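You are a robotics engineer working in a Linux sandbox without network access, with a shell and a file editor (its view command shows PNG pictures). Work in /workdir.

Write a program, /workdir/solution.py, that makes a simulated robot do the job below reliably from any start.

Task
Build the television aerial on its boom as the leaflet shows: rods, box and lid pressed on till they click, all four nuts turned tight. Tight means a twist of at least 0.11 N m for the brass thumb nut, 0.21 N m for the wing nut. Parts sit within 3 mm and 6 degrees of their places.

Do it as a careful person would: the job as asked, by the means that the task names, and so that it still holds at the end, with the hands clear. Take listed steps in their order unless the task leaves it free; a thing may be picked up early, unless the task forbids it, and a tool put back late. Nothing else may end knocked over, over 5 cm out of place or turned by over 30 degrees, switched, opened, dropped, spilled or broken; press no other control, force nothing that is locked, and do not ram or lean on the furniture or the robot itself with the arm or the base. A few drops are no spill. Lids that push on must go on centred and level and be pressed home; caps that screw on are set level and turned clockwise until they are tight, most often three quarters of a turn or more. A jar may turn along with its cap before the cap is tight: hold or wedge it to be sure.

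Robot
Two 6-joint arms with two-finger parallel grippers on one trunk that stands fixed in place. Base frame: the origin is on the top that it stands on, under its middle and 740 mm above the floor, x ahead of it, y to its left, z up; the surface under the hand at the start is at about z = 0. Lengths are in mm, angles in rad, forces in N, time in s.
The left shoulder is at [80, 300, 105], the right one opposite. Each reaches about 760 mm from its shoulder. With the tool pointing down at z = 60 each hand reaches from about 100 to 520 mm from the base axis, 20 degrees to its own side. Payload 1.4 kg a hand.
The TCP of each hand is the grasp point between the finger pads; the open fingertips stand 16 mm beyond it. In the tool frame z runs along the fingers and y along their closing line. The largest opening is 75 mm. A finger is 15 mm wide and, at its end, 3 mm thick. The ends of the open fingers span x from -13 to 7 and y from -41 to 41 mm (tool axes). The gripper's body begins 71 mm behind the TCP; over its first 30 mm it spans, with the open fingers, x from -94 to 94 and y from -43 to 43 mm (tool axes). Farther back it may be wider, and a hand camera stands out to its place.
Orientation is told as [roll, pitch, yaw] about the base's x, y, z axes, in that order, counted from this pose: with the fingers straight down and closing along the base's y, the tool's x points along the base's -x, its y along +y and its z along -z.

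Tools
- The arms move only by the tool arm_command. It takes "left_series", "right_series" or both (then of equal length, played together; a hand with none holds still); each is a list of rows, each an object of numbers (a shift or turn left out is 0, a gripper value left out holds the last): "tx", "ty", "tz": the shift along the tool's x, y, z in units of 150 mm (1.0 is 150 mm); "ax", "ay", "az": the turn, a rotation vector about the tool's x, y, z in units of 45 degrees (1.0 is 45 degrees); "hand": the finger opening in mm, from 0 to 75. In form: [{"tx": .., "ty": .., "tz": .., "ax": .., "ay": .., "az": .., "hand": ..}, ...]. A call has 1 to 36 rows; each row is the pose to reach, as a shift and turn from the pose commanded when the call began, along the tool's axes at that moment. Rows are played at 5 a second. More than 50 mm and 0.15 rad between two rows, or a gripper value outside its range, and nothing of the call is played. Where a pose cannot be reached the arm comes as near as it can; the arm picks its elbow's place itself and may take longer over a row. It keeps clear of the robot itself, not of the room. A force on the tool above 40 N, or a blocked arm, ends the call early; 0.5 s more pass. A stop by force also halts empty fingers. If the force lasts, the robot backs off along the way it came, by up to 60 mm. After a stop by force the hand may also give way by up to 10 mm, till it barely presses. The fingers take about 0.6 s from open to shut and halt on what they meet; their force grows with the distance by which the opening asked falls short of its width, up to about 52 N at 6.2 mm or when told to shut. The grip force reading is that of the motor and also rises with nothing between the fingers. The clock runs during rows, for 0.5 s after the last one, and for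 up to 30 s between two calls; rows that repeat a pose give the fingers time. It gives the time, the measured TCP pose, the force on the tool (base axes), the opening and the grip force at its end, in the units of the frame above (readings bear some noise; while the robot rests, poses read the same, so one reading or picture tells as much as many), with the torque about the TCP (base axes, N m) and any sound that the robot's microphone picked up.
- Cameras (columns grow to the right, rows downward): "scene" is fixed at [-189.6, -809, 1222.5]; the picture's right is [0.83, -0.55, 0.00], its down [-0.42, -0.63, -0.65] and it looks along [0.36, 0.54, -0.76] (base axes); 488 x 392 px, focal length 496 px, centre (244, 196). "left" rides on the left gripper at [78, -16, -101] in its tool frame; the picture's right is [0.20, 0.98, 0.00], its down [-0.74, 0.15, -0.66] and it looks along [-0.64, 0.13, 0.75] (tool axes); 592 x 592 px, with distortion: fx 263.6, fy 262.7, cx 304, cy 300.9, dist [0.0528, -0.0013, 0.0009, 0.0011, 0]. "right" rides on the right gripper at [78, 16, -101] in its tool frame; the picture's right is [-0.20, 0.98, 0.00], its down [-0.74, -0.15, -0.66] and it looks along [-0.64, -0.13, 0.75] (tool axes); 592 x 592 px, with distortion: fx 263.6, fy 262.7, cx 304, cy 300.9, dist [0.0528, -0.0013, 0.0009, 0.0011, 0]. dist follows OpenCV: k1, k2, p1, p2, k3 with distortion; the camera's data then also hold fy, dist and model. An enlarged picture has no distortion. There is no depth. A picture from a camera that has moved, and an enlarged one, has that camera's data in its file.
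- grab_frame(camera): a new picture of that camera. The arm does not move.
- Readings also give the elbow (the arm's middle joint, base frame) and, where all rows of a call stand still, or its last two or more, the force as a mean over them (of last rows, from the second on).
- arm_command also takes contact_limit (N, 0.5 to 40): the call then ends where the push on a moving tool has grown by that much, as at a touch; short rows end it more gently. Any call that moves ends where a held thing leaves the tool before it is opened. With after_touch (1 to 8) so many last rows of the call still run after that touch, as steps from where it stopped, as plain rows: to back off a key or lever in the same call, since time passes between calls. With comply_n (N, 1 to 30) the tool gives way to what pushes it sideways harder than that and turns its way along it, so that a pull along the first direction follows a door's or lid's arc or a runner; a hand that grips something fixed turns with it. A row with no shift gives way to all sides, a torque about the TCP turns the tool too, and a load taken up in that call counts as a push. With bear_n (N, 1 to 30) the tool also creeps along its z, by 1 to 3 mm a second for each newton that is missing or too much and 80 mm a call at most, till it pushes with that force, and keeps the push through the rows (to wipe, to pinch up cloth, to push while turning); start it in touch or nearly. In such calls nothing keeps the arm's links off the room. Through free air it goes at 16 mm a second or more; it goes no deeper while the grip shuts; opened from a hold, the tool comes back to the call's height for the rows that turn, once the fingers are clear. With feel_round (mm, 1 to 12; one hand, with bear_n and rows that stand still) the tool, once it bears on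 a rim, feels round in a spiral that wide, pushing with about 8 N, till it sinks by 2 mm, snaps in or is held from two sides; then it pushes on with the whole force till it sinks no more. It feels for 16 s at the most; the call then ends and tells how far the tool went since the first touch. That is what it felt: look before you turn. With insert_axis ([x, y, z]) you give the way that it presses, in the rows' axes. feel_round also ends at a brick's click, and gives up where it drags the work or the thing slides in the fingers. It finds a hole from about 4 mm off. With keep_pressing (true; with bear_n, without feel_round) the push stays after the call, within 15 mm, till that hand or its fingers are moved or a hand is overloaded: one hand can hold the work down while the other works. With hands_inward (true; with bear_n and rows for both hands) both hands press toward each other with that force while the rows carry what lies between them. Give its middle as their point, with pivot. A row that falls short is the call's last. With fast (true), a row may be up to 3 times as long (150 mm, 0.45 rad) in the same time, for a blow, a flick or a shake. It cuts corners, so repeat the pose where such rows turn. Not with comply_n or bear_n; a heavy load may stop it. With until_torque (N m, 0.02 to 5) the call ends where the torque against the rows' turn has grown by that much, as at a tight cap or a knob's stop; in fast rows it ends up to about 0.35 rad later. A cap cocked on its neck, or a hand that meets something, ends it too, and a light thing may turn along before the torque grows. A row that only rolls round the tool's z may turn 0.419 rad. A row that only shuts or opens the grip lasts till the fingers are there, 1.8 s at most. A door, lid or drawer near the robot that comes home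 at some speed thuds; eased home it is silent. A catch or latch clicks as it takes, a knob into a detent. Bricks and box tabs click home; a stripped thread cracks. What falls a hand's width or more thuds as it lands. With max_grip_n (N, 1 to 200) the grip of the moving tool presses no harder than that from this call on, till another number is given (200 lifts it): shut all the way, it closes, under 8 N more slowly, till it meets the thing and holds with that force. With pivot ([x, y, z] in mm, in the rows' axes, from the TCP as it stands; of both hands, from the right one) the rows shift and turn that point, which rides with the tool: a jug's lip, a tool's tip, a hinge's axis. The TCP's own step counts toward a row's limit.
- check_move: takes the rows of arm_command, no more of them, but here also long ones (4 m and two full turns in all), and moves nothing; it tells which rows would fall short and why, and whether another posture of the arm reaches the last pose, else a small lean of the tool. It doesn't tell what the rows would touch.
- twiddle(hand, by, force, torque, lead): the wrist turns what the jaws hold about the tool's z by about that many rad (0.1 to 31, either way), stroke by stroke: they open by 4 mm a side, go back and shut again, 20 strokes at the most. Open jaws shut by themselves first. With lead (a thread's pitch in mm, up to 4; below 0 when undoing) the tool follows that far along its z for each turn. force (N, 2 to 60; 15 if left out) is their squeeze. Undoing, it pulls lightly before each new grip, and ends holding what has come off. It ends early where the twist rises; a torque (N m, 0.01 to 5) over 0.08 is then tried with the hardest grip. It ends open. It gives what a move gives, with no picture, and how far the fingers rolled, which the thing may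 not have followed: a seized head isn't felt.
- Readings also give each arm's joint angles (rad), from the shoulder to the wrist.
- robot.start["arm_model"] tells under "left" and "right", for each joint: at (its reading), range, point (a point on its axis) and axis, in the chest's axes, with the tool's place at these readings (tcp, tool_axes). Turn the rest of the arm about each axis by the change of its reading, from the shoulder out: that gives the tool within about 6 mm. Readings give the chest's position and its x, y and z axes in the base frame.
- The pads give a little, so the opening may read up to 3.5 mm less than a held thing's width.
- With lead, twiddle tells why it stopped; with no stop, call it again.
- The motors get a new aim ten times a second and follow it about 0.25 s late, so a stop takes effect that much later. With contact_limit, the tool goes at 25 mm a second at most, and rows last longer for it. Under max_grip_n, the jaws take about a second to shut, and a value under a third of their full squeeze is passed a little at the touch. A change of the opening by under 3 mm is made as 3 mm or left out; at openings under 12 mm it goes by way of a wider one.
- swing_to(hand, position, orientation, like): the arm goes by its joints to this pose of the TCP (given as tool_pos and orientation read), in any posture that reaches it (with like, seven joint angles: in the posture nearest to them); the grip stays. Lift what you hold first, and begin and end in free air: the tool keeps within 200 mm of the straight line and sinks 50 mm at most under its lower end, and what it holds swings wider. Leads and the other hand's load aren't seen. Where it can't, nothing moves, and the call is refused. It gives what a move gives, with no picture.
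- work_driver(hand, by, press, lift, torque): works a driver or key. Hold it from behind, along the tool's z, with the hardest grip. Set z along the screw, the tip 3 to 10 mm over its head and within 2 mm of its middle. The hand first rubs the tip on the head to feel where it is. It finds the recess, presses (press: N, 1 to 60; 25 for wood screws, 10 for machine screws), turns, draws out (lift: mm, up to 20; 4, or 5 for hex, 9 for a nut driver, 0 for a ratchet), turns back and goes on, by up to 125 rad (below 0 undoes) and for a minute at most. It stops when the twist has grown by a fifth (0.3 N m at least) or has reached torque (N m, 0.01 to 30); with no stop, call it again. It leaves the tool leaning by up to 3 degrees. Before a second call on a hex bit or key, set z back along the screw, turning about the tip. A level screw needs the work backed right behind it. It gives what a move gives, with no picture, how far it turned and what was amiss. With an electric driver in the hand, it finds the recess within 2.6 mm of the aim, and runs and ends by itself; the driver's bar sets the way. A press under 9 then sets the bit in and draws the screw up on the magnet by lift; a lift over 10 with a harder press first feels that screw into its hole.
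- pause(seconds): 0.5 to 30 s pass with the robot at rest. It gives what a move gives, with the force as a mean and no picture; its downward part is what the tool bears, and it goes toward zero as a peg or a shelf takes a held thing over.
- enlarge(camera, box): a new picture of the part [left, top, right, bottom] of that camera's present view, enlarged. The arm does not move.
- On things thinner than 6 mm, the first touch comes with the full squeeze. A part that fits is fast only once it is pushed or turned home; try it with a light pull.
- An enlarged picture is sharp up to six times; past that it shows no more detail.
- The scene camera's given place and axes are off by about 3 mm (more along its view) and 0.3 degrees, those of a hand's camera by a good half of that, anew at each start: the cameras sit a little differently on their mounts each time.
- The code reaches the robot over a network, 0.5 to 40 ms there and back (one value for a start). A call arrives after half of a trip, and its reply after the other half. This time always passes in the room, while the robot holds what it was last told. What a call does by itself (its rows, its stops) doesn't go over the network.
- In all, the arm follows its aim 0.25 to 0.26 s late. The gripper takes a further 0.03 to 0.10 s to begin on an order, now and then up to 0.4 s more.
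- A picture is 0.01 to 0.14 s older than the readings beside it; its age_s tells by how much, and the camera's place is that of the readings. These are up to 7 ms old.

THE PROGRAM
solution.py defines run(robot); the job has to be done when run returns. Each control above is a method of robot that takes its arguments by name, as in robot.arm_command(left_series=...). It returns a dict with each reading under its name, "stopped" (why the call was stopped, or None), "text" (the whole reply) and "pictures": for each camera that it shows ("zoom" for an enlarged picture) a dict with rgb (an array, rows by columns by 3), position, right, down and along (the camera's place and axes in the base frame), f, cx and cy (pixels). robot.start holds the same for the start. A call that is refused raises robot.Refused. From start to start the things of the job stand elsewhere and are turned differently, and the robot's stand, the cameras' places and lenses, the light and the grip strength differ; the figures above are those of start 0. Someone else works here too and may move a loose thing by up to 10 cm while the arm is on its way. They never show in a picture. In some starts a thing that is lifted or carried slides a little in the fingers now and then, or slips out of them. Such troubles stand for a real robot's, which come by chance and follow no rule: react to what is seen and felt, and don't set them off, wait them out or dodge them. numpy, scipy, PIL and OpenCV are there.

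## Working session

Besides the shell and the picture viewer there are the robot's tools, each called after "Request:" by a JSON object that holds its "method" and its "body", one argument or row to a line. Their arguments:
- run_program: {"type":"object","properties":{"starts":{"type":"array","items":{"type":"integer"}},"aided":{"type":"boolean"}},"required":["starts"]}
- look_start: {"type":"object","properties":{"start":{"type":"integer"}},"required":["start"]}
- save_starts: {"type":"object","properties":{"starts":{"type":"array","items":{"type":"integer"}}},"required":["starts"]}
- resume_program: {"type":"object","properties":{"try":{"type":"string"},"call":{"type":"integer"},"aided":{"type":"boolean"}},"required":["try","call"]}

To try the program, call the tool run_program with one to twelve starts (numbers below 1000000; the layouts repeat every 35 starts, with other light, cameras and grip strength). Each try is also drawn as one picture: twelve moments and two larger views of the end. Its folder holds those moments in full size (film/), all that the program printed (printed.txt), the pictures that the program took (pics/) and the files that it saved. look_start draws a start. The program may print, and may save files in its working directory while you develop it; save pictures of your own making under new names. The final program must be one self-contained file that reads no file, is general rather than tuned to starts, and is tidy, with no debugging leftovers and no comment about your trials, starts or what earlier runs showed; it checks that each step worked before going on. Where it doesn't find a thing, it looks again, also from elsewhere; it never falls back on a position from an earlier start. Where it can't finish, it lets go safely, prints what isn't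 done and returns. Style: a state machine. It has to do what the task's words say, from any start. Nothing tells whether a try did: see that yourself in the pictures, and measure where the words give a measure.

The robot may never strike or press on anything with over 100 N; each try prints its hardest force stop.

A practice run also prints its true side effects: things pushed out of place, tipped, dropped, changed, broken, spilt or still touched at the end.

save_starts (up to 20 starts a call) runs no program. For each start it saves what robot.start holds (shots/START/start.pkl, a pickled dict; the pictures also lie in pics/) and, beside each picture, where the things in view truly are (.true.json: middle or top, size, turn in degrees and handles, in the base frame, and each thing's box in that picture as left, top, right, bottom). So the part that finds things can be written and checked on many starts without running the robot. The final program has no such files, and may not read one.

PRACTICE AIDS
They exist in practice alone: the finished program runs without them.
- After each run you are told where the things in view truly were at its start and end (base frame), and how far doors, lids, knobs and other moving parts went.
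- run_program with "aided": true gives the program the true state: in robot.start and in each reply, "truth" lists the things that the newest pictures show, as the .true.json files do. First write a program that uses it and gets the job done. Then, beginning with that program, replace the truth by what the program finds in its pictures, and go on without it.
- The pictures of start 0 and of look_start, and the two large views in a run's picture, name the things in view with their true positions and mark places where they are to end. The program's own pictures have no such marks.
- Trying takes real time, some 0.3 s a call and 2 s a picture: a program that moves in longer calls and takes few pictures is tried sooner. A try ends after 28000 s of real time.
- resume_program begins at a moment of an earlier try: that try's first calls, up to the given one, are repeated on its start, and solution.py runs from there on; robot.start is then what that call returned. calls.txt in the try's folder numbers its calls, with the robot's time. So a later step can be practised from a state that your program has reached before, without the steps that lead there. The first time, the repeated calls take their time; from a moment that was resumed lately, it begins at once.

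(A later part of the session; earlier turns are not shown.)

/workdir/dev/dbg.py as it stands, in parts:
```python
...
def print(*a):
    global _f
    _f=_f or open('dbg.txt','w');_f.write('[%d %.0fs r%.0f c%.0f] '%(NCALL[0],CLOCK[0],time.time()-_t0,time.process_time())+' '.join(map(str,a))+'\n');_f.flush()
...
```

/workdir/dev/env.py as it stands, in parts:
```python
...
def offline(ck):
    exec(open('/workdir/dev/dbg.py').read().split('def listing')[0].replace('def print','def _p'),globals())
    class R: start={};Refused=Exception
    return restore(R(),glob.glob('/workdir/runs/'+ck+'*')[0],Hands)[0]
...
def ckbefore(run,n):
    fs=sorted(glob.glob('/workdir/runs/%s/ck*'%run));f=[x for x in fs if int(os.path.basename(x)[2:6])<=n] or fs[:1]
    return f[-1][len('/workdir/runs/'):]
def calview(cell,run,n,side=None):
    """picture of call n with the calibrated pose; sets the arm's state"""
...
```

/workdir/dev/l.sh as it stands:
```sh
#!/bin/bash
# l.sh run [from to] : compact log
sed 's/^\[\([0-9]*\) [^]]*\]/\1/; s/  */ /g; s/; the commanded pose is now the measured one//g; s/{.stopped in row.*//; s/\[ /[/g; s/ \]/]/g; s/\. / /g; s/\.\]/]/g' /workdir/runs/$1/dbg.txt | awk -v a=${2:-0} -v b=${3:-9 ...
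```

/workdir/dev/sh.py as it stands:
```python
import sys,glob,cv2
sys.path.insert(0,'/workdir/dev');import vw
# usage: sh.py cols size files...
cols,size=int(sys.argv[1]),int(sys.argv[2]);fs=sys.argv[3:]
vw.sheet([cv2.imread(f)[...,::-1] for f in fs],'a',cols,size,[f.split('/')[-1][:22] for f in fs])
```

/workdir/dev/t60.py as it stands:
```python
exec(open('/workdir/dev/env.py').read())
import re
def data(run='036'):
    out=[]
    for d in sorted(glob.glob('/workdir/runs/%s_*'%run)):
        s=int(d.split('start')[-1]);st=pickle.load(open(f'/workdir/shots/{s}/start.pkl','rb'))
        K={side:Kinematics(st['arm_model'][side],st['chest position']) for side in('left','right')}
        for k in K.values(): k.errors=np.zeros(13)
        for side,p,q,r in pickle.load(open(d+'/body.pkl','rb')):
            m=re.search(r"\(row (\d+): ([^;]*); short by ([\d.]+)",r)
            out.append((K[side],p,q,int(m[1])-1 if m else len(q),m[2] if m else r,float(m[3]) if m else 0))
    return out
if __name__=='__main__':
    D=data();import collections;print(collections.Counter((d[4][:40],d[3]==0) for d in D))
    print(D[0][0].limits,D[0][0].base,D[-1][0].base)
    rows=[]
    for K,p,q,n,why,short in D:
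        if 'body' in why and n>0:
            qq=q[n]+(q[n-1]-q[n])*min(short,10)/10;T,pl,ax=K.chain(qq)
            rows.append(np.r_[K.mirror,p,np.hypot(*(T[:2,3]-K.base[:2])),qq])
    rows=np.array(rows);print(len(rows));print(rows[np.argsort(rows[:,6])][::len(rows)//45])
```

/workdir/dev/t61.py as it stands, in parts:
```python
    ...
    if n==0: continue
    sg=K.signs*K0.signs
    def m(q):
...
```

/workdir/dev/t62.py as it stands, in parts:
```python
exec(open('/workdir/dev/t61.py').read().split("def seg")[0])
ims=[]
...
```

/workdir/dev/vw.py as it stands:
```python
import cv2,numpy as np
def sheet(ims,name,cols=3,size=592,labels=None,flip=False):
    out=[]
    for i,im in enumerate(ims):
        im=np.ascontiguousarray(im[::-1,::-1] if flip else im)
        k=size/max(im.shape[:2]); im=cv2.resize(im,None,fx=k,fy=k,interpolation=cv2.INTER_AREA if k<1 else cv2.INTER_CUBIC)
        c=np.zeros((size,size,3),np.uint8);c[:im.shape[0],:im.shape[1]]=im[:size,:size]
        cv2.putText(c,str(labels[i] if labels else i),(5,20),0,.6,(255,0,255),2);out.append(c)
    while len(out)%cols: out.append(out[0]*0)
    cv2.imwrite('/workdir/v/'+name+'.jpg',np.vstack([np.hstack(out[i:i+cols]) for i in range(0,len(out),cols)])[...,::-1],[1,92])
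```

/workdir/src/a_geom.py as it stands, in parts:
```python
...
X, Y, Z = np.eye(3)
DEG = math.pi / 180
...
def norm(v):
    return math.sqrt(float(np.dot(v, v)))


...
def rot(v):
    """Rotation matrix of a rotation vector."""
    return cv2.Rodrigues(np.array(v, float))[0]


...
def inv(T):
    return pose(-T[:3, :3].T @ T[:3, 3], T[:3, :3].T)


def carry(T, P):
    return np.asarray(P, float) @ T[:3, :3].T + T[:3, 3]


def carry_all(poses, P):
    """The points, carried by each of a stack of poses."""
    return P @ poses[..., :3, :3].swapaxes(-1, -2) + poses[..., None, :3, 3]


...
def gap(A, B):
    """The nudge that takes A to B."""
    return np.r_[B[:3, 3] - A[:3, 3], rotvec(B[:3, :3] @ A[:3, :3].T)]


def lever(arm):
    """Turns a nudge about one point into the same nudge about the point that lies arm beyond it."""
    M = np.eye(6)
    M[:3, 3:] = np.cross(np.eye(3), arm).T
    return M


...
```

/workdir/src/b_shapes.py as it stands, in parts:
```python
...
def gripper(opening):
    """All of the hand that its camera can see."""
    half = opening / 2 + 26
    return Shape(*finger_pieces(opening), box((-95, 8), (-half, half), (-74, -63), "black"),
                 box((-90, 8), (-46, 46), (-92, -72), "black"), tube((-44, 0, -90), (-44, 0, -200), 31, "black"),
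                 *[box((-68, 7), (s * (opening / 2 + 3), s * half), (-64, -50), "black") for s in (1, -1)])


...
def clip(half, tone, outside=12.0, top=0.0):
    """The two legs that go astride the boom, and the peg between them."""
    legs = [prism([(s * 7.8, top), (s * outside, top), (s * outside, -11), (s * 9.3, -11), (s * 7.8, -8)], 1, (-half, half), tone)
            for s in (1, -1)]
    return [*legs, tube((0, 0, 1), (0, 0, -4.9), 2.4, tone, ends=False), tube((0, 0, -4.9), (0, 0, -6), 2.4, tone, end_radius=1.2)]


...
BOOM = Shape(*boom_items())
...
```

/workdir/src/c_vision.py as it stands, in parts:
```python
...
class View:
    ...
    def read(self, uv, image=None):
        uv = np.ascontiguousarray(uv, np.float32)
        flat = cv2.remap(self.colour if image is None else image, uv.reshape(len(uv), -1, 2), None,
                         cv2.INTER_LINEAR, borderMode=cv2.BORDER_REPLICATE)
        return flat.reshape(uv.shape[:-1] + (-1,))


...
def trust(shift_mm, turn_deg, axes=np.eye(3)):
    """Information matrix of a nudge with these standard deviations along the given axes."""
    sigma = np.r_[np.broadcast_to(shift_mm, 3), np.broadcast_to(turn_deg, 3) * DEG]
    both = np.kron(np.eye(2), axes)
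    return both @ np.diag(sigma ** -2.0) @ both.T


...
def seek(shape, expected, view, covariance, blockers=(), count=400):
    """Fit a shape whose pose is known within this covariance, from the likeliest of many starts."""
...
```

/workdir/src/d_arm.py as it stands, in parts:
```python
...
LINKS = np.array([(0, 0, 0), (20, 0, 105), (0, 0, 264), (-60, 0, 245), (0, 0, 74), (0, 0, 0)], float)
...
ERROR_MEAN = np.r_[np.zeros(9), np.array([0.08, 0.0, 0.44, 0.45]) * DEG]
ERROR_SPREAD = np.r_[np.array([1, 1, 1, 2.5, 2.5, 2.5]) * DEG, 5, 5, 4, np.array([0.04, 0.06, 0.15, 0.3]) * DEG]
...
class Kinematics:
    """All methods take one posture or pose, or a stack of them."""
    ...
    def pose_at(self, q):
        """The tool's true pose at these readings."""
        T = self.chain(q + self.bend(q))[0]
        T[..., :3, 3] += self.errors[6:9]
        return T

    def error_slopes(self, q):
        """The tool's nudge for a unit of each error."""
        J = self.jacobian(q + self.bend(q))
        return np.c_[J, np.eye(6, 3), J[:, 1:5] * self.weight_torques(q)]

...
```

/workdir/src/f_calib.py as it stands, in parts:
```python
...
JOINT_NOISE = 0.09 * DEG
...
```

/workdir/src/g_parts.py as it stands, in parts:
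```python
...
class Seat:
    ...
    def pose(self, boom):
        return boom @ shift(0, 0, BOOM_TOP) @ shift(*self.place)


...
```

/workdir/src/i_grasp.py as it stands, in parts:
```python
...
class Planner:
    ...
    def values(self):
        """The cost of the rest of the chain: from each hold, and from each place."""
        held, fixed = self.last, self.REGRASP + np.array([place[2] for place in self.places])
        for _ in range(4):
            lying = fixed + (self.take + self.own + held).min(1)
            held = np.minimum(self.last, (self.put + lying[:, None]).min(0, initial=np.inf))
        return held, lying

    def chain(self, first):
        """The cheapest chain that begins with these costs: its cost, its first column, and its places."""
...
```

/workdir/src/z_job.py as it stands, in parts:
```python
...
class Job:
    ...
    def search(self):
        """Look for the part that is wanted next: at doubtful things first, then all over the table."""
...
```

```bash
cd /workdir && cat > dev/t63.py <<'EOF'
exec(open('/workdir/dev/t61.py').read().split("def seg")[0].replace("sg=K.signs*K0.signs","sg=K.signs*K0.signs"))
from scipy.optimize import least_squares
OK=OK[(OK[:,2]>2.15)&(OK[:,3]>.2)];OK=OK[::3];print(len(OK))
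def seg(P,a,b):
    d=(b-a)[:,None];t=np.clip(np.sum((P-a[:,None])*d,-1)/np.sum(d*d,-1),0,1);return np.linalg.norm(P-a[:,None]-t[...,None]*d,axis=-1)
def pre(q):
    q=q.copy();T,pl,ax=K0.chain(q);return T,pl,np.tile(K0.base,(len(q),1))
PB,PO=pre(B),pre(OK)
def sbox(P,lo,hi):
    d=np.maximum(lo-P,P-hi);return np.linalg.norm(np.maximum(d,0),axis=-1)+np.minimum(d.max(-1),0)
def parts(x,S):
    T,pl,base=S;A=x[6:].reshape(-1,4);P=carry_all(T,np.r_[A[:,:3],A[:,:3]*(1,-1,1)]);r=np.tile(A[:,3],2)
    return np.stack([sbox(P-base[:,None],np.array([-50,-x[1],-50]),x[:3])-r,seg(P,pl[:,1],pl[:,2])-r-x[3],np.linalg.norm(P-pl[:,1:2],axis=-1)-r-x[4]],1)
def clear(x,S): return parts(x,S).min((1,2))
rng=np.random.default_rng(0);best=None
for k in range(6):
    x0=np.r_[40,40+30*(k%3),80,35,45,0, 78,10,-101,30, -80,25,-80,25, 0,35,0,15, 0,35,-70,25]+rng.normal(0,8,22)
    r=least_squares(lambda x:np.r_[clear(x,PB),np.minimum(clear(x,PO),0)],x0,loss='soft_l1',f_scale=3,max_nfev=50)
    print(round(r.cost),r.x.round(),np.percentile(clear(r.x,PB),[5,25,50,75,95,99]),np.percentile(clear(r.x,PO),[.1,1,5]))
    p=parts(r.x,PB);print(np.bincount(p.reshape(len(B),-1).argmin(1),minlength=24).reshape(3,8).tolist())
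EOF
python dev/t63.py
```

```text
18086 852
3011
15787 [  34.   97.   59.   21.   42.  206.   97.   -0. -104.   15.  -31.  198.  -34.  -38.   -4.   38.   -5.   21.   -5.   48.  -61.   24.] [-9.69 -2.75  0.88  6.95 23.4  36.88] [-16.88  -8.56  -1.08]
[[31, 2, 60, 41, 37, 5, 61, 45], [31, 0, 0, 0, 31, 0, 0, 0], [125, 0, 15, 106, 140, 0, 11, 111]]
14951 [  69.  136.   92.   58.   79.   -1.   96.    0. -104.  -22.  -79.   -0.  -85.   21.   -0.   39.   -2.  -20.   -4.   48.  -60.  -13.] [-9.71 -2.48  0.69  6.27 22.99 39.32] [-14.1   -8.85  -0.86]
[[35, 9, 59, 39, 25, 8, 57, 51], [32, 0, 0, 0, 31, 0, 0, 0], [140, 0, 14, 105, 125, 1, 11, 110]]
14856 [  68.  135.   91.   57.   78.  313.   97.   -0. -104.  -21.  -75.   35.  -63.   -4.   -1.   38.   -3.  -17.   -4.   49.  -61.  -13.] [-9.32 -2.41  0.75  6.22 23.79 39.77] [-13.84  -8.17  -0.65]
[[25, 9, 62, 35, 34, 8, 58, 51], [29, 0, 0, 0, 32, 0, 0, 0], [125, 1, 14, 107, 139, 0, 12, 111]]
14730 [   71.   136.    92.    57.    79. -7788.    97.     0.  -104.   -22.   -39.    38.   -52.    -7.     1.    40.    -4.   -21.    -1.    52.   -61.   -17.] [-9.39 -2.31  0.68  6.2  23.35 39.84] [-13.22  -8.02  -0.61]
[[39, 12, 59, 33, 26, 21, 58, 42], [33, 0, 0, 0, 29, 0, 0, 0], [137, 10, 13, 97, 123, 5, 9, 106]]
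17451 [  55.  121.   93.   65.   42.   -6.   96.   -0. -116.  -15.  -98.   -0.  -67.   34.   10.   42.   -3.  -13.   -5.   53.  -62.   -3.] [-12.13  -2.5    1.16   7.62  24.57  34.58] [-19.37  -9.55  -1.66]
[[24, 5, 48, 59, 33, 7, 46, 68], [171, 0, 8, 103, 167, 0, 9, 104], [0, 0, 0, 0, 0, 0, 0, 0]]
14897 [  70.  135.   90.   56.   78. -199.   97.    0. -104.  -21.  -77.    7.  -81.   15.   -4.   37.   -5.  -16.   -3.   50.  -60.  -14.] [-9.32 -2.43  0.72  6.21 23.64 40.26] [-13.97  -7.81  -0.73]
[[39, 9, 63, 38, 26, 8, 63, 49], [31, 0, 0, 0, 31, 0, 0, 0], [135, 1, 15, 101, 123, 0, 11, 109]]
```

```bash
cd /workdir && cat > dev/t65.py <<'EOF'
exec(open('/workdir/dev/t63.py').read().split("rng=")[0])
x=np.array([68.,135,91,57,78,313,97,0,-104,-21,-75,35,-63,-4,-1,38,-3,-17,-4,49,-61,-13])
c=clear(x,PB);o=np.argsort(-c)[:90:3]
print(np.c_[c[o],B[o],PB[0][o,:3,3]-K0.base])
c=clear(x,PO);o=np.argsort(c)[:30:3]
print(np.c_[c[o],OK[o],PO[0][o,:3,3]-K0.base])
EOF
python dev/t65.py
```

```text
18086 852
3011
[[  95.13   -1.89   -0.19    1.83    1.25    0.77    0.11   46.48  249.69  216.08]
 [  75.22   -1.59    0.24    2.34    0.6     0.72    0.79  140.84  230.36   27.73]
 [  52.92   -1.68   -0.08    2.45    0.69    0.61    0.51  127.08  203.59   81.07]
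 [  37.56    0.55   -0.27    2.42    1.03    1.91   -0.36  154.41  -13.28   51.65]
 [  33.25   -1.58    0.18    2.35    0.89    0.8     0.78  136.18  181.6    42.01]
 [  30.47    0.31   -0.54    2.38    1.16    1.6    -0.44  132.74  -18.18   81.65]
 [  28.83    0.28   -0.59    2.51    0.87    1.06    0.33  127.1  -133.     83.04]
 [  28.26   -0.13    0.16    2.47    0.91    0.52    0.06  152.21 -126.61   55.74]
 [  27.95   -0.05   -0.03    2.36    1.22    2.44   -0.03  111.38  133.65   95.23]
 [  27.22    0.75   -0.17    2.62    0.89    2.11   -0.41  139.86    6.21   18.31]
 [  26.86   -0.71   -0.61    2.36    1.22    1.6    -0.41   77.78   97.83   94.04]
 [  25.91    0.88   -0.65    2.85    0.22    1.4     0.75   97.4  -208.36   22.97]
 [  25.13    0.36   -0.18    2.34    1.12    1.56   -0.33  130.05  -36.18   45.89]
 [  24.55    0.59   -0.66    2.72    0.58    1.25   -0.53  136.78 -130.42   26.02]
 [  23.79    0.54   -0.32    2.4     1.      1.58   -0.42  141.96  -62.2    46.09]
 [  23.22   -0.      0.1     2.53    0.8     2.4    -0.2   125.18  129.34   24.09]
 [  22.46    0.36   -0.39    2.56    0.94    1.58   -0.58  128.24  -21.33   20.08]
 [  22.26    0.41   -0.2     2.57    0.64    0.77   -0.48  111.47 -163.62   20.99]
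 [  21.95   -0.49   -0.59    2.48    1.      2.3     0.9    94.92  146.97   83.36]
 [  21.59   -0.14   -0.41    2.52    0.87    1.6    -0.49  151.71   47.56   31.27]
 [  21.25   -0.3     0.23    2.35    1.15    2.1    -0.16   75.02  118.21   32.13]
 [  20.67   -0.01   -0.2     2.38    1.13    1.26   -0.61  126.23  -26.57   42.4 ]
 [  20.28    0.93   -0.22    2.36    1.04    1.57    0.34   78.45 -127.85   42.31]
 [  20.05   -0.35   -0.03    2.53    0.8     0.63   -0.73  174.52  -61.3    19.84]
 [  19.58    2.06   -0.63    2.63    0.89    2.14    0.85  -13.61 -155.37   40.67]
 [  18.78    0.93   -0.6     2.67    0.52    1.48   -0.32  122.97 -165.24   31.7 ]
 [  17.32    0.71   -0.49    2.32    1.09    1.43    0.11  101.54 -123.65   91.67]
 [  17.19    0.03   -0.1     2.48    0.8     2.41   -0.1   157.91  121.08   51.27]
 [  16.87    1.47   -0.48    2.34    1.33    2.15    0.87   73.3  -103.68   96.76]
 [  16.48   -0.62   -0.68    2.58    0.94    1.65   -0.6    92.77  112.7    49.11]]
[[ -17.69   -0.93   -0.57    2.53    0.83    1.54    0.2   112.11  127.79   50.49]
 [ -14.14    1.36   -0.26    2.45    0.94    1.35   -0.26    5.28 -149.91   27.56]
 [ -12.89    0.23   -0.45    2.43    0.96    1.45    0.06  149.24  -57.69   56.01]
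 [ -12.74   -2.15   -0.21    2.53    0.94    1.08    0.04    3.22  139.96   26.89]
 [ -11.17    0.75   -0.7     2.8     0.43    1.09    0.19   74.86 -185.46   31.18]
 [ -10.71    0.08    0.01    2.54    1.07    0.75   -0.85   76.33 -105.23   24.59]
 [  -9.96   -0.38   -0.08    2.42    0.93    1.13   -0.09  159.74   -9.04   22.45]
 [  -9.35   -0.91   -0.69    2.69    0.52    1.12   -0.38  170.08  123.18   50.42]
 [  -8.79    0.91   -0.03    2.38    1.33    0.97   -0.78   -2.35 -109.97   59.58]
 [  -8.59    1.55   -0.35    2.55    0.95    1.41   -0.41   -7.35 -119.77   16.6 ]]
```

```bash
cd /workdir && cat > dev/t66.py <<'EOF'
exec(open('/workdir/dev/t63.py').read().split("rng=")[0])
keep=PB[0][:,1,3]<475;B=B[keep];PB=pre(B)
def parts(x,S):
    T,pl,base=S;A=x[5:].reshape(-1,4);P=carry_all(T,A[:,:3]);r=A[:,3]
    return np.stack([sbox(P-base[:,None],np.array([-50,-x[1],-50]),x[:3])-r,seg(P,pl[:,1],pl[:,2])-r-x[3],np.linalg.norm(P-pl[:,1:2],axis=-1)-r-x[4]],1)
rng=np.random.default_rng(1);res=[]
for k in range(6):
    x0=np.r_[40,100,40,35,55, 78,-16,-101,30, 0,45,-60,15, 0,-45,-60,15, 0,38,0,5, 0,-38,0,5, 90,-16,-101,10]+rng.normal(0,6,29)
    r=least_squares(lambda x:np.r_[clear(x,PB),np.minimum(clear(x,PO),0)],x0,loss='soft_l1',f_scale=3,max_nfev=50)
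    print(round(r.cost),r.x.round().astype(int).tolist(),np.percentile(clear(r.x,PB),[5,25,50,75,95,99]),np.percentile(clear(r.x,PO),[.1,1,5]))
    p=parts(r.x,PB);print(np.bincount(p.reshape(len(B),-1).argmin(1),minlength=18).reshape(3,6).tolist())
EOF
python dev/t66.py
```

```text
18086 852
3011
12576 [69, 133, 87, 57, 77, 72, 9, -128, -19, -6, 41, -59, -4, -3, -50, -62, -13, 1, 42, 2, -21, -6, -33, -2, -12, 101, -2, -101, -24] [-8.98 -2.2   0.7   5.88 22.84 30.59] [-13.79  -6.63  -0.7 ]
[[11, 45, 43, 53, 70, 36], [4, 0, 0, 0, 0, 58], [40, 118, 111, 7, 12, 203]]
10608 [71, 136, 91, 61, 79, 100, 3, -104, -26, -7, 44, -60, -8, -3, -52, -64, -16, 1, 40, -4, -22, -6, -34, -5, -14, 115, -68, -106, -50] [-8.48 -2.12  0.77  5.08 16.86 28.99] [-13.37  -7.53  -0.83]
[[51, 45, 35, 52, 66, 8], [68, 0, 0, 0, 0, 26], [180, 112, 105, 10, 13, 40]]
10603 [69, 134, 90, 59, 77, 100, 3, -104, -24, -7, 43, -60, -6, -3, -52, -64, -14, 1, 40, -4, -20, -6, -34, -5, -12, 114, -67, -105, -49] [-8.34 -2.16  0.81  4.93 16.84 28.42] [-12.82  -7.67  -0.7 ]
[[51, 45, 35, 52, 66, 8], [69, 0, 0, 0, 0, 26], [179, 112, 105, 10, 13, 40]]
10589 [68, 135, 91, 60, 77, 114, -67, -105, -49, -7, 43, -60, -6, -3, -53, -62, -15, 1, 40, -4, -20, -7, -34, -6, -12, 99, 3, -104, -24] [-8.37 -2.18  0.74  4.99 17.04 28.38] [-13.01  -7.71  -0.6 ]
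[[8, 45, 35, 52, 63, 47], [27, 0, 0, 0, 0, 70], [40, 113, 105, 10, 13, 183]]
12569 [70, 133, 88, 56, 77, 54, 8, -140, -13, -7, 42, -59, -5, -3, -51, -63, -13, 1, 41, -2, -21, -6, -34, -3, -12, 100, -2, -102, -23] [-9.33 -2.26  0.72  5.89 22.89 32.12] [-14.66  -6.71  -0.71]
[[10, 43, 40, 54, 72, 38], [1, 0, 0, 0, 0, 56], [27, 115, 112, 10, 13, 220]]
12257 [68, 134, 84, 57, 76, 94, -4, -118, -22, -7, 41, -58, -3, -4, -49, -62, -11, 1, 40, 0, -19, -6, -34, 0, -11, 104, 3, -89, -30] [-8.93 -2.19  0.61  5.2  22.95 31.21] [-14.76  -7.14  -0.62]
[[30, 44, 37, 53, 73, 18], [38, 0, 0, 0, 0, 27], [114, 119, 110, 8, 13, 127]]
```

```bash
cd /workdir && grep -n "out of reach, approached" runs/035_start1/dbg.txt | head -8 | cut -c1-260; n=$(grep "out of reach, approached" runs/035_start1/dbg.txt | head -1 | sed 's/^\[\([0-9]*\).*/\1/'); W=230 dev/l.sh 035_start1 $((n-4)) $((n+22)); W=200 dev/l.sh 035_start19 1645 1662
```

```text
791:[1658 2848s r3667 c162]    ! arm_command None {'right hand out of reach, approached as far as the arm can': "row 13 (row 13: the arm would meet the robot's body; short by 10.0 mm and 0.052 rad)"}
792:[1660 2850s r3669 c162]    ! arm_command None {'right hand out of reach, approached as far as the arm can': "row 1 (row 1: the arm would meet the robot's body; short by 28.0 mm and 0.0 rad)"}
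793:[1662 2852s r3672 c163]    ! arm_command None {'right hand out of reach, approached as far as the arm can': "row 1 (row 1: the arm would meet the robot's body; short by 27.0 mm and 0.0 rad)"}
794:[1666 2854s r3674 c163]    ! arm_command None {'right hand out of reach, approached as far as the arm can': "row 1 (row 1: the arm would meet the robot's body; short by 9.0 mm and 0.087 rad)"}
799:[1669 2861s r3679 c164]    ! arm_command None {'right hand out of reach, approached as far as the arm can': 'row 6 (row 6: joint 4 at its end (1 is at the shoulder); short by 8.0 mm and 0.052 rad)'}
931:[1858 3100s r3934 c186]    ! arm_command None {'right hand out of reach, approached as far as the arm can': "row 2 (row 2: the arm would meet the robot's body; short by 6.0 mm and 0.0 rad)"}
932:[1859 3101s r3935 c186]    ! arm_command None {'right hand out of reach, approached as far as the arm can': "row 1 (row 1: the arm would meet the robot's body; short by 15.0 mm and 0.087 rad)"}
941:[1887 3132s r3952 c188]    ! arm_command None {'right hand out of reach, approached as far as the arm can': "row 30 (row 30: the arm would meet the robot's body; short by 4.0 mm and 0.105 rad)"}
1654 settled [-0.91 -2.27 -0.69] -> [0.13 0.85 0.51 0.44 0.03 -0.45] calls 7 F [0.2 0.2 0.7]
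1657 held rod True [0.86, 0.86] G [-1.4 -0.2 -1.8 0 -0.2 0.1] gap 4.7
1657 > put_down rod
1657 dest ([162.0, -101.0, 8.0], 90)
1658 ! arm_command None {'right hand out of reach, approached as far as the arm can': "row 13 (row 13: the arm would meet the robot's body; short by 10.0 mm and 0.052 rad)"}
1660 ! arm_command None {'right hand out of reach, approached as far as the arm can': "row 1 (row 1: the arm would meet the robot's body; short by 28.0 mm and 0.0 rad)"}
1662 ! arm_command None {'right hand out of reach, approached as far as the arm can': "row 1 (row 1: the arm would meet the robot's body; short by 27.0 mm and 0.0 rad)"}
1666 ! arm_command None {'right hand out of reach, approached as far as the arm can': "row 1 (row 1: the arm would meet the robot's body; short by 9.0 mm and 0.087 rad)"}
1668 true T[221, -168, 8] -86 90
1668 > choose rod
1668 chain rod [165 -105 8] tilt 90 cost 1.56 right w 24 z [-0.37 0.63 -0.68] 
1668 > approach rod
1669 ! arm_command None {'right hand out of reach, approached as far as the arm can': 'row 6 (row 6: joint 4 at its end (1 is at the shoulder); short by 8.0 mm and 0.052 rad)'}
1672 refind rod 0.07 moved [-3.25 -13.74 -0.08 0.06 -0.08 0.06] vs rest [-0.08 0.06 -0.08]
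1672 notice +rod[216 -170 10] 0.64
1672 > look_round rod
1672 > choose rod
1672 chain rod [216 -170 10] tilt 89 cost 1.60 right w 24 z [-0.06 0.73 -0.69] 
1672 > approach rod
1674 refind rod 0.74 moved [0.87 0.35 -0.39 0.05 -0.11 -0.46] vs rest [1.68 -0.25 0.72]
1674 hold.follow [0.87 0.35 -0.39 0.05 -0.11 -0.46] floor 1.5 score 0.87
1674 > pick rod
1676 hold.follow [0.97 -2.18 -0.76 -0.19 -0.06 -0.31] floor 0.7 score 0.71
1677 settled [-0.49 -0.39 -0.76] -> [-0.49 -0.39 -0.76 -0.17 0.49 0.02] calls 0 F [-1.4 0.4 -0.3]
1680 held rod True [0.78, 0.78] G [2.1 -0.3 -0.2 -0.3 0.3 0.4] gap 23.0
1680 > put_down rod
1680 dest ([165.0, -105.0, 11.0], 0)
1650 settled [-0.85 0.92 -0.73] -> [0.64 0.05 -0.44 0.04 -0.18 -0.03] calls 10 F [0.6 -1 -0.4]
1653 held rod True [0.86, 0.87] G [-0.3 -0.3 0.2 -0.4 -0.1 0.1] gap 5.0
1653 > put_down rod
1653 dest ([148.0, -101.0, 8.0], 90)
1655 ! arm_command None {'right hand out of reach, approached as far as the arm can': "row 22 (row 22: the arm would meet the robot's body; short by 11.0 mm and 0.07 rad)"}
1656 put_down: swing_to was refused: it found no way there; nothing moved
1656 > recover rod
1657 > recover_load rod
1658 > put_down rod
1658 dest ([148.0, -101.0, 8.0], 90)
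1659 put_down: swing_to was refused: it found no way there; nothing moved
1659 > recover rod
1660 > recover_load rod
1661 > put_down rod
1661 dest ([148.0, -101.0, 8.0], 90)
1662 put_down: swing_to was refused: it found no way there; nothing moved
1662 > recover rod
```

```bash
cd /workdir && W=150 dev/l.sh 035_start7 60 400 | grep -v "^[0-9]* [a-z ]* \[.*tilt.*score" | head -70; ls runs/035_start7/*.jpg | tail -30 | xargs -n1 basename | tr '\n' ' '
```

```text
105 > choose 
105 chain clamp block [733 382 8] tilt 1 cost 4.07 left w 20 z [0.73 -0 -0.68] 
105 > approach clamp block
108 refind clamp block 0.69 moved [-2.87 4.43 -4.41 0.22 0.43 1.87] vs rest [-7.44 0.74 1.38]
108 hold.follow [-2.87 4.43 -4.41 0.22 0.43 1.87] floor -8.4 score 0.9
108 notice +board[658 350 -4] 0.56 -board[659 348 -1]
108 > pick clamp block
110 hold.follow [9.38 -2.24 -2.41 -0.7 0.04 -1.83] floor -10.7 score 0.89
118 settled [-0.24 1.4 3.38] -> [0.6 0.43 0.5 0.03 -0.27 0.01] calls 7 F [-8.7 -1.5 -2.3]
119 pick: the fingers did not shut on the clamp block
119 > recover clamp block
122 > look_round clamp block
124 notice +clamp block[758 396 6] 0.73
124 > choose clamp block
124 chain clamp block [758 396 6] tilt 2 cost 4.55 left w 20 z [0.76 -0.02 -0.65] 
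124 > approach clamp block
126 refind clamp block 0.47 moved [-34.4 -2.43 1.56 -0.42 0.29 4.2] vs rest [-3.12 -0.19 2.7]
126 notice +unknown thing[717 396 8] 0.00 +board[660 347 -5] 0.85 +unknown thing[743 285 8] 0.00 -board[662 347 -3]
126 > look_round clamp block
128 notice +clamp block[760 394 6] 0.69 -unknown thing[717 396 8]
128 > choose clamp block
128 chain clamp block [760 394 6] tilt 1 cost inf
128 > approach clamp block
130 refind clamp block 0.64 moved [-2.89 -6.56 -0.01 0.14 0.77 0.28] vs rest [-5.17 0.36 2.52]
130 hold.follow [-2.89 -6.56 -0.01 0.14 0.77 0.28] floor -6.8 score 0.89
130 notice -board[660 347 -5] -unknown thing[743 285 8]
130 > drag clamp block
134 > look_round clamp block
136 notice +clamp block[744 418 4] 0.81
136 > choose clamp block
136 chain clamp block [744 418 4] tilt 1 cost 4.26 left w 20 z [0.73 0.01 -0.68] 
136 > approach clamp block
138 refind clamp block 0.53 moved [-22.49 4.33 2.59 0.34 0.67 3.25] vs rest [-4.13 0.16 2.66]
138 notice +unknown thing[720 424 8] 0.00 +board[657 351 -3] 0.85 +unknown thing[747 482 8] 0.00
138 > look_round clamp block
140 notice +unknown thing[736 344 8] 0.00 +clamp block[739 427 6] 0.68 +unknown thing[738 468 8] 0.00 +unknown thing[744 387 8] 0.00 -unknown thing[72
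140 > choose clamp block
140 chain clamp block [739 427 6] tilt 2 cost 4.51 left w 20 z [0.72 -0.01 -0.69] 
140 > approach clamp block
142 refind clamp block 0.57 moved [-18.19 -4.05 1.65 0.24 0.04 3.74] vs rest [-3.43 0.15 2.68]
142 hold.follow [-18.19 -4.05 1.65 0.24 0.04 3.74] floor -5.1 score 0.89
142 notice -unknown thing[736 344 8] -unknown thing[738 468 8] -unknown thing[744 387 8]
142 > choose clamp block
142 chain clamp block [720 422 8] tilt 2 cost 3.01 left w 20 z [0.71 -0.08 -0.7] 
142 > approach clamp block
144 refind clamp block 0.5 moved [-3.59 -2.36 0.98 -0.01 -0.5 0.07] vs rest [-2.44 0.14 2.17]
144 notice +unknown thing[694 424 8] 0.00
144 > look_round clamp block
146 notice +unknown thing[717 451 8] 0.00 +unknown thing[740 415 8] 0.00 -unknown thing[694 424 8]
148 notice +unknown thing[737 440 8] 0.00 -unknown thing[717 451 8] -unknown thing[740 415 8]
150 notice +unknown thing[719 424 8] 0.00 -unknown thing[737 440 8]
152 notice +unknown thing[716 425 8] 0.00 -unknown thing[719 424 8]
154 notice +unknown thing[725 435 8] 0.00 +unknown thing[739 580 8] 0.00 +unknown thing[740 479 8] 0.00 +unknown thing[747 513 8] 0.00 +unknown thing[
156 notice +clamp block[740 415 9] 0.62 -unknown thing[725 435 8]
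156 > choose clamp block
156 chain clamp block [740 415 9] tilt 0 cost 3.65 left w 20 z [0.74 0.01 -0.67] 
156 > approach clamp block
158 refind clamp block 0.47 moved [-20.4 3.91 -1.07 0.05 1.69 1.7] vs rest [-3.38 0.29 2.49]
158 notice +unknown thing[695 421 8] 0.00 +board[657 349 -2] 0.84 +unknown thing[741 586 8] 0.00 +unknown thing[745 311 8] 0.00 -board[661 348 -2] -un
158 > look_round clamp block
160 notice +clamp block[743 417 5] 0.76 -unknown thing[695 421 8]
160 > choose clamp block
160 chain clamp block [743 417 5] tilt 2 cost 4.19 left w 20 z [0.73 0.02 -0.69] 
160 > approach clamp block
162 refind clamp block 0.48 moved [-21.14 5.47 2.16 0.21 0.25 1.49] vs rest [-3.7 0.33 2.55]
162 notice +board[657 351 -2] 0.82 +unknown thing[689 425 8] 0.00 -board[662 345 -4] -unknown thing[741 586 8] -unknown thing[745 311 8]
162 > look_round clamp block
164 notice +unknown thing[731 335 8] 0.00 +clamp block[739 428 6] 0.71 +unknown thing[741 375 8] 0.00 +unknown thing[747 463 8] 0.00 -unknown thing[68
164 > choose clamp block
164 chain clamp block [739 428 6] tilt 2 cost 3.69 left w 20 z [0.76 0.07 -0.65] 
d0196_067_notice.jpg d0198_068_notice.jpg d0200_069_hover_clamp_block.jpg d0200_070_notice.jpg d0202_071_notice.jpg d0204_072_notice.jpg d0206_073_notice.jpg d0208_074_notice.jpg d0210_075_notice.jpg d0212_076_notice.jpg d0214_077_notice.jpg d0216_078_notice.jpg d0220_079_notice.jpg d0226_080_notice.jpg d0228_081_hover_clamp_block.jpg d0228_082_notice.jpg d0230_083_hover_clamp_block.jpg d0230_084_notice.jpg d0232_085_notice.jpg d0234_086_notice.jpg d0236_087_hover_clamp_block.jpg d0236_088_notice.jpg d0238_089_notice.jpg d0240_090_notice.jpg d0242_091_notice.jpg d0244_092_notice.jpg d0246_093_notice.jpg d0248_094_hover_clamp_block.jpg d0248_095_notice.jpg d0250_096_notice.jpg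 
```

```bash
cd /workdir && cat src/f_calib.py | sed -n '60,139p'; cat > dev/t67.py <<'EOF'
import glob,re,numpy as np
for d in sorted(glob.glob('/workdir/runs/035*')):
    rows=[];cur=None;pick=False
    for l in open(d+'/dbg.txt'):
        m=re.search(r'chain (.*?) \[(.*?)\] tilt (\d+) cost \S+ (left|right) w \S+ z \[(.*?)\]',l)
        if m:
            p=np.array(m[2].split(),float);cur=(np.hypot(p[0]-60,p[1]-(300 if m[4]=='left' else -300)),m[4][0])
        if '> ' in l: pick='> pick' in l
        m=re.search(r'floor (\S+) score',l)
        if m and pick and cur: rows.append((*cur,float(m[1])))
    print(d[-7:],end=' ')
    for s in 'lr':
        for a,b in((0,300),(300,420),(420,520),(520,600),(600,800)):
            v=[z for r,k,z in rows if k==s and a<=r<b];print('%5.1f'%np.median(v) if v else '    -',end=' ')
        print('|',end='')
    print()
EOF
python dev/t67.py
```

```text
def level(T):
    """The pose on the table that is nearest to T."""
    return pose((*T[:2, 3], 0), rot(Z * math.atan2(T[1, 0], T[0, 0])))


def mount_camera(arm):
    """Find where the camera sits on the hand, from the way that it sees the open fingers."""
    arm.grip(75)
    shape = fingers(round(arm.opening, 1))
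    view = arm.look(carry(arm.pose, shape.points[shape.points[:, 2] > -20]), 1.25)
    view.pose = CAMERA[arm.side]
    found = max((fit(shape, start, [view], trust(2, 0.17), spreads=(3, 2, 1.5, 1, 0.6, 0.3, 0.2), expected=np.eye(4))
                 for start in [np.eye(4)] + slide(shape, [np.eye(4)], view, 7)), key=lambda f: f.score)
    if found.score > 0.6:
        arm.mount = inv(found.pose) @ CAMERA[arm.side]
    return found.score > 0.6


class Calibration:
    """Least squares over both arms' errors and the boom's place on the table."""

    def __init__(self, arms, boom):
        self.arms, self.boom, self.sightings = arms, boom, []
        self.mean = np.r_[ERROR_MEAN, ERROR_MEAN, boom[:2, 3], math.atan2(boom[1, 0], boom[0, 0])]
        self.spread = np.r_[ERROR_SPREAD, ERROR_SPREAD, 12, 18, 0.5 * DEG]
        self.values, self.covariance = self.mean.copy(), np.diag(self.spread ** 2)

    def slopes(self, arm, q):
        """How the boom, as seen from this posture, departs from its pose with each unknown, and by noise."""
        to_boom = lever(self.boom[:3, 3] - arm.pose_at(q)[:3, 3])
        own = to_boom @ arm.error_slopes(q)
        A = np.zeros((6, len(self.values)))
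        first = self.arms.index(arm) * len(ERROR_MEAN)
        A[:, first:first + len(ERROR_MEAN)], A[:, -3:] = own, -np.eye(6)[:, [0, 1, 5]]
        return A, JOINT_NOISE ** 2 * own[:, :6] @ own[:, :6].T + to_boom @ np.linalg.inv(trust(0.3, 0.05)) @ to_boom.T

    def doubt(self, arm):
        """Covariance of the boom's pose as this arm's camera would see it now."""
        A, noise = self.slopes(arm, arm.q)
        return A @ self.covariance @ A.T + noise

    def slide_along(self, arm, view):
        """An end of the boom may have been hidden from the scene camera: try places all along its line."""
        hand = [(gripper(round(arm.opening)), arm.pose)]
        fits = [seek(BOOM, self.boom @ shift(0, y, 0), view, 2 * self.doubt(arm), hand) for y in range(-160, 161, 40)]
        found = max(fits, key=lambda f: f.score)
        if found.score > 0.55 and abs(found.pose[1, 3] - self.boom[1, 3]) > 35:
            self.boom[1, 3] = self.mean[-2] = self.values[-2] = found.pose[1, 3]
        return found.score > 0.55

    def sight(self, arm, view):
        """Find the boom in a view and add that to what is known.  Returns whether it was found."""
        doubt = self.doubt(arm)
        prior = np.linalg.inv(4 * doubt)
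        found = seek(BOOM, self.boom, view, 4 * doubt, [(gripper(round(arm.opening)), arm.pose)])
        if found.score < 0.55 or found.seen < 150:
            return False
        info = found.info + 0.02 * prior
        seen = nudge(self.boom, np.linalg.solve(info, (found.info + prior) @ gap(self.boom, found.pose)))
        self.sightings.append((arm, arm.q, inv(arm.pose) @ seen, np.linalg.inv(info)))
        self.solve()
        return True

    def solve(self):
        for _ in range(3):
            H, g = np.diag(self.spread ** -2.0), (self.mean - self.values) / self.spread ** 2
            for arm, q, seen, covariance in self.sightings:
                A, noise = self.slopes(arm, q)
                miss, W = gap(arm.pose_at(q) @ seen, self.boom), np.linalg.inv(covariance + noise)
                left = miss if len(self.sightings) > 8 else 0 * miss
                W = W / (1 + left @ W @ left / 30)
                H, g = H + A.T @ W @ A, g + A.T @ W @ miss
            self.covariance = np.linalg.inv(H)
            self.values = self.values + self.covariance @ g
            self.boom = pose((*self.values[-3:-1], 0), rot(Z * self.values[-1]))
            for arm, errors in zip(self.arms, np.split(self.values[:-3], 2)):
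                arm.errors = errors
                arm.note(arm.reply)


_start1   1.1   0.6  -2.0     -  -4.8 |  2.0   0.0  -1.4  -2.3     - |
start14   2.8   1.1  -1.4  -3.2  -7.4 | -0.0   1.2  -3.6  -5.1     - |
start16   0.9   0.2   1.2  -1.5     - |  2.8   3.5   0.2     -  -3.6 |
start17   4.0  -0.7  -1.7  -2.9     - |    -     -  -3.5     -     - |
start19   2.6   1.5  -1.2  -5.8     - |  1.5  -4.0  -2.0     -     - |
_start2   1.4   0.6  -0.9  -0.9  -0.6 |  0.1  -1.1  -1.1  -2.6  -3.5 |
_start3   2.7   2.8     -     -  -5.6 |    -     -     -   3.4     - |
_start4   0.1  -3.1  -2.9  -6.2     - |  3.7  -1.7  -3.1  -8.1     - |
_start5  -0.1  -0.1  -6.4  -4.6     - |  1.5   0.2  -1.5  -1.6     - |
_start7     -     -     -     - -10.7 |    -     -     -     -     - |
_start8   2.7   0.0   0.9     -     - |  0.7   0.5  -1.2  -0.5     - |
_start9     -   0.4  -1.7  -6.4  -5.7 |    -   1.4     -     -     - |
```

```bash
cd /workdir && python dev/sh.py 3 400 runs/035_start7/d0108*hover* runs/035_start7/d0124*notice* runs/035_start7/d0126*hover* runs/035_start7/d0136*notice* runs/035_start7/d0138*hover* runs/035_start7/d0158*hover*
```

```text
(no output)
```

View /workdir/v/a.jpg

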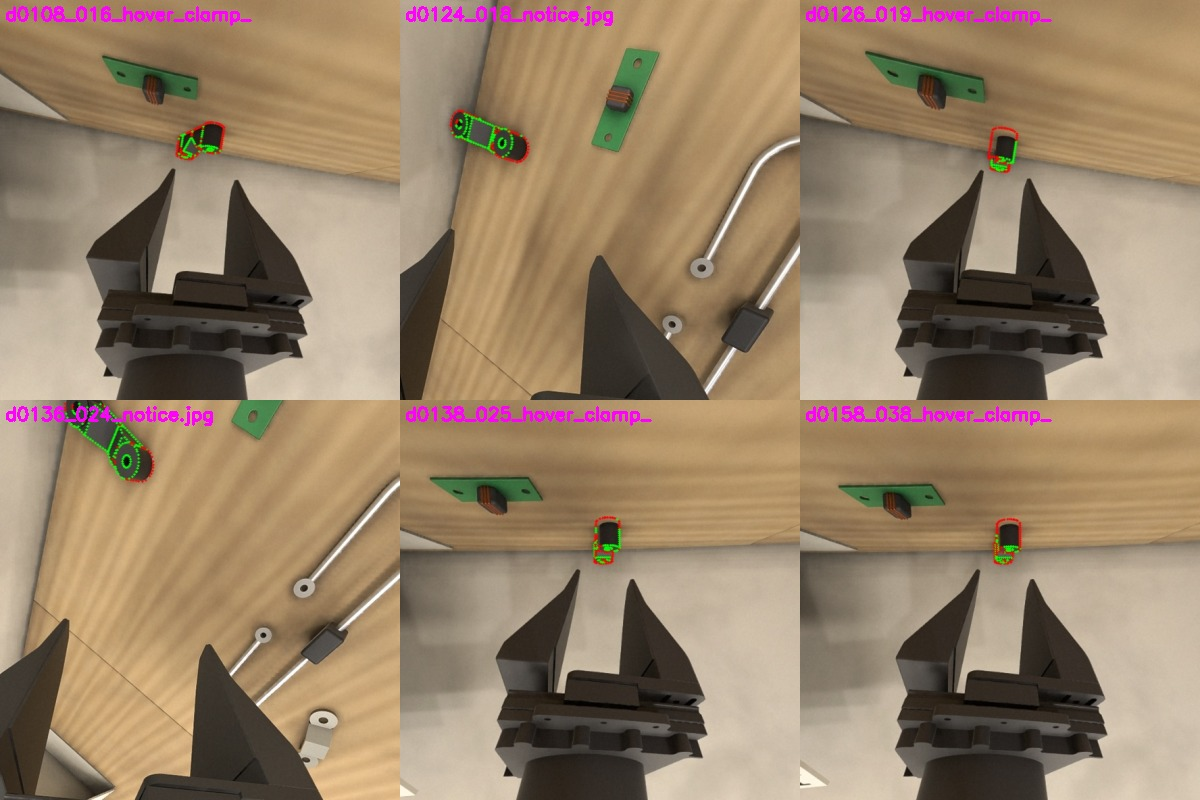

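```bash
cd /workdir && cat > dev/t68.py <<'EOF'
exec(open('/workdir/dev/env.py').read())
import re
out={}
for d in sorted(glob.glob('/workdir/runs/035*')):
    run=os.path.basename(d)+'/';run=run[:-1]
    _pics.cache_clear()
    glob_=glob.glob
    cell=offline(ckbefore(run,0));log=open(d+'/dbg.txt').read().split('\n')
    calls=[int(l.split()[0]) for l in open(d+'/calls.txt') if 'enlarge' in l or 'grab_frame' in l]
    files=sorted(glob.glob(d+'/pics/*.png'),key=lambda f:int(os.path.basename(f).split('_')[0]))
    P=dict(zip(calls[::-1],files[::-1]));_p=_pics;_pics=lambda r:P
    end=int([l for l in log if '> survey' in l][0][1:].split()[0]);S=[];F=[]
    for n in sorted(P):
        name=os.path.basename(P[n]).split('_')[1][:-4]
        if n<=end and name in('left','right'):
            v,arm=calview(cell,run,n,name)
            f=seek(BOOM,cell.boom,v,np.linalg.inv(trust(3,.7)),[(gripper(75),arm.pose)])
            if f.score>.55 and f.seen>150: S.append((name,arm.q.copy(),inv(arm.pose)@f.pose,np.linalg.inv(f.info+.02*trust(3,.7))))
    side=None;pick=False
    for l in log:
        m=re.search(r'chain .* cost \S+ (left|right)',l);side=m[1] if m else side
        if '> ' in l: pick='> pick' in l
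        m=re.search(r'^\[(\d+).*floor (\S+) score (\S+)',l)
        if m and pick and int(m[1]) in P and float(m[3])>.7:
            v,arm=calview(cell,run,int(m[1]),side);F.append((side,arm.q.copy(),carry(arm.pose,(0,0,26))[2]-float(m[2])))
    _pics=_p
    out[run]=(cell.robot.start['arm_model'],cell.robot.start['chest position'],cell.boom,S,F);print(run,len(S),len(F),[a.errors[9:]/DEG for a in cell.arms])
pickle.dump(out,open('/workdir/dev/cal035.pkl','wb'))
EOF
python dev/t68.py
```

```text
035_start1 17 38 [array([ 0.06,  0.01,  0.53, -0.07]), array([ 0.04, -0.01,  0.44,  0.35])]
035_start14 17 45 [array([0.06, 0.03, 0.34, 0.38]), array([ 0.07, -0.03,  0.29,  0.11])]
035_start16 17 38 [array([ 0.06, -0.01,  0.48,  0.15]), array([ 0.03, -0.02,  0.31,  0.34])]
035_start17 17 10 [array([ 0.06, -0.  ,  0.34,  0.29]), array([ 0.04, -0.01,  0.32,  0.02])]
035_start19 17 26 [array([ 0.09, -0.02,  0.27,  0.69]), array([ 0.04, -0.02,  0.29,  0.38])]
035_start2 17 41 [array([0.05, 0.  , 0.46, 0.3 ]), array([0.05, 0.  , 0.31, 0.32])]
035_start3 17 6 [array([0.04, 0.02, 0.4 , 0.02]), array([ 0.06, -0.02,  0.32,  0.16])]
035_start4 27 50 [array([0.06, 0.03, 0.51, 0.36]), array([0.06, 0.02, 0.41, 0.52])]
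035_start5 17 27 [array([0.07, 0.02, 0.61, 0.25]), array([ 0.06, -0.03,  0.38,  0.71])]
035_start7 17 1 [array([0.07, 0.02, 0.41, 0.3 ]), array([ 0.07, -0.02,  0.17,  0.25])]
035_start8 17 21 [array([ 0.06, -0.02,  0.34,  0.4 ]), array([ 0.03, -0.02,  0.36,  0.58])]
035_start9 17 7 [array([0.07, 0.02, 0.4 , 0.22]), array([ 0.07, -0.02,  0.37,  0.31])]
```

```bash
cd /workdir && cat > dev/t69.py <<'EOF'
exec(open('/workdir/dev/env.py').read())
from scipy.optimize import least_squares
D=pickle.load(open('/workdir/dev/cal035.pkl','rb'))
L0=LINKS.copy()
def solve(item,mean,spread,use_floor,links=(0,0)):
    LINKS[:]=L0;LINKS[2,2]+=links[0];LINKS[3,2]+=links[1]
    model,chest,boom,S,F=item;K={s:Kinematics(model[s],chest) for s in('left','right')}
    def setx(x):
        K['left'].errors,K['right'].errors=x[:13],x[13:26];return pose((*x[26:28],0),rot(Z*x[28]))
    m=np.r_[mean,mean,boom[:2,3],math.atan2(boom[1,0],boom[0,0])];sp=np.r_[spread,spread,12,18,.5*DEG];W=[]
    for s,q,seen,cov in S:
        tb=lever(boom[:3,3]-K[s].pose_at(q)[:3,3]);own=tb@K[s].error_slopes(q)
        W.append(np.linalg.cholesky(np.linalg.inv(cov+JOINT_NOISE**2*own[:,:6]@own[:,:6].T+tb@np.linalg.inv(trust(.3,.05))@tb.T)).T)
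    fl=lambda:np.array([carry(K[s].pose_at(q),(0,0,26))[2]-z for s,q,z in F])
    def res(u):
        B=setx(m+u*sp);r=[w@gap(K[s].pose_at(q)@seen,B) for w,(s,q,seen,_) in zip(W,S)]
        return np.r_[u,np.concatenate(r),(fl()+.5)/1.5*use_floor]
    r=least_squares(res,np.zeros(29),loss='soft_l1',f_scale=2,max_nfev=6);x=m+r.x*sp;setx(x)
    R=np.array([np.hypot(*(K[s].pose_at(q)[:2,3]-K[s].base[:2])) for s,q,z in F])
    return x,r.cost,np.c_[R,fl()]
def report(name,*a,**k):
    out=[solve(it,*a,**k) for it in D.values()];X=np.array([o[0][:26] for o in out]).reshape(-1,13);A=np.vstack([o[2] for o in out])
    u=np.r_[[DEG]*6,1,1,1,[DEG]*4]
    print(name,'cost %.0f'%sum(o[1] for o in out),'\n  mean',X.mean(0)/u,'\n  sd  ',X.std(0)/u,'\n  floor',[(round(A[(A[:,0]>a)&(A[:,0]<=b),1].mean(),1),round(A[(A[:,0]>a)&(A[:,0]<=b),1].std(),1)) for a,b in((0,280),(280,400),(400,500),(500,580),(580,800))])
if __name__=='__main__':
    report('now',ERROR_MEAN,ERROR_SPREAD,0)
    wide=ERROR_SPREAD*np.r_[[1]*9,4,4,2,1.5]
    report('wide+floor',ERROR_MEAN,wide,1)
EOF
time python dev/t69.py 2>&1 | sed 's/np.float64//g'
```

```text
now cost 1435 
  mean [ 0.1  -0.16  0.07  0.58  0.42 -0.09  0.03  0.01  0.42  0.07  0.    0.44  0.44] 
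  sd   [0.54 0.24 0.26 1.77 1.22 2.4  3.09 1.66 0.87 0.01 0.01 0.02 0.04] 
  floor [((1.8), (1.4)), ((0.5), (2.2)), ((-1.4), (2.2)), ((-3.6), (2.9)), ((-6.3), (1.8))]
wide+floor cost 1596 
  mean [ 0.1  -0.04  0.12  0.49  0.41 -0.11  0.01  0.01  0.43  0.04  0.01  0.43  0.42] 
  sd   [0.54 0.26 0.19 1.75 1.24 2.43 3.12 1.65 1.15 0.02 0.05 0.09 0.08] 
  floor [((1.1), (1.4)), ((0.5), (1.9)), ((-0.6), (2.0)), ((-1.9), (2.0)), ((-4.2), (2.1))]
real	0m32.464s
user	0m32.795s
sys	0m0.073s
```

```bash
cd /workdir && cat > dev/t70.py <<'EOF'
exec(open('/workdir/dev/t69.py').read().split("if __name__")[0].replace("max_nfev=6","max_nfev=25").replace("loss='soft_l1',f_scale=2,","method='lm',").replace("max_nfev=25","max_nfev=130"))
wide=ERROR_SPREAD*np.r_[[1]*9,4,4,2,1.5]
report('now',ERROR_MEAN,ERROR_SPREAD,0)
report('wide+floor',ERROR_MEAN,wide,1)
m=ERROR_MEAN.copy();m[9]=0.02*DEG
report('sag .02',m,ERROR_SPREAD*np.r_[[1]*9,.5,.5,1,1],0)
EOF
time python dev/t70.py 2>&1 | sed 's/np.float64//g'
```

```text
now cost 748 
  mean [ 0.07 -0.21  0.1   0.57  0.4  -0.25 -0.    0.    0.02  0.06  0.01  0.4   0.36] 
  sd   [0.63 0.35 0.37 2.19 1.34 2.58 4.06 2.27 2.77 0.02 0.02 0.11 0.29] 
  floor [((1.5), (1.5)), ((0.7), (2.2)), ((-0.9), (2.1)), ((-3.1), (3.1)), ((-5.5), (2.3))]
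wide+floor cost 1076 
  mean [ 0.07 -0.07  0.4   0.62  0.41 -0.26 -0.01  0.   -0.52  0.04 -0.07  0.41  0.25] 
  sd   [0.64 0.39 0.51 2.18 1.34 2.57 4.02 2.21 2.7  0.02 0.09 0.17 0.39] 
  floor [((0.7), (1.3)), ((0.2), (1.8)), ((-0.5), (1.9)), ((-1.7), (2.0)), ((-3.2), (1.7))]
sag .02 cost 781 
  mean [ 0.07 -0.02  0.13  0.52  0.4  -0.25 -0.01  0.    0.28  0.04  0.    0.4   0.33] 
  sd   [0.63 0.32 0.37 2.19 1.34 2.58 4.06 2.22 2.71 0.02 0.   0.11 0.29] 
  floor [((1.4), (1.5)), ((0.7), (2.2)), ((-0.5), (2.1)), ((-2.3), (2.9)), ((-4.5), (2.1))]
real	0m49.835s
user	0m50.161s
sys	0m0.112s
```

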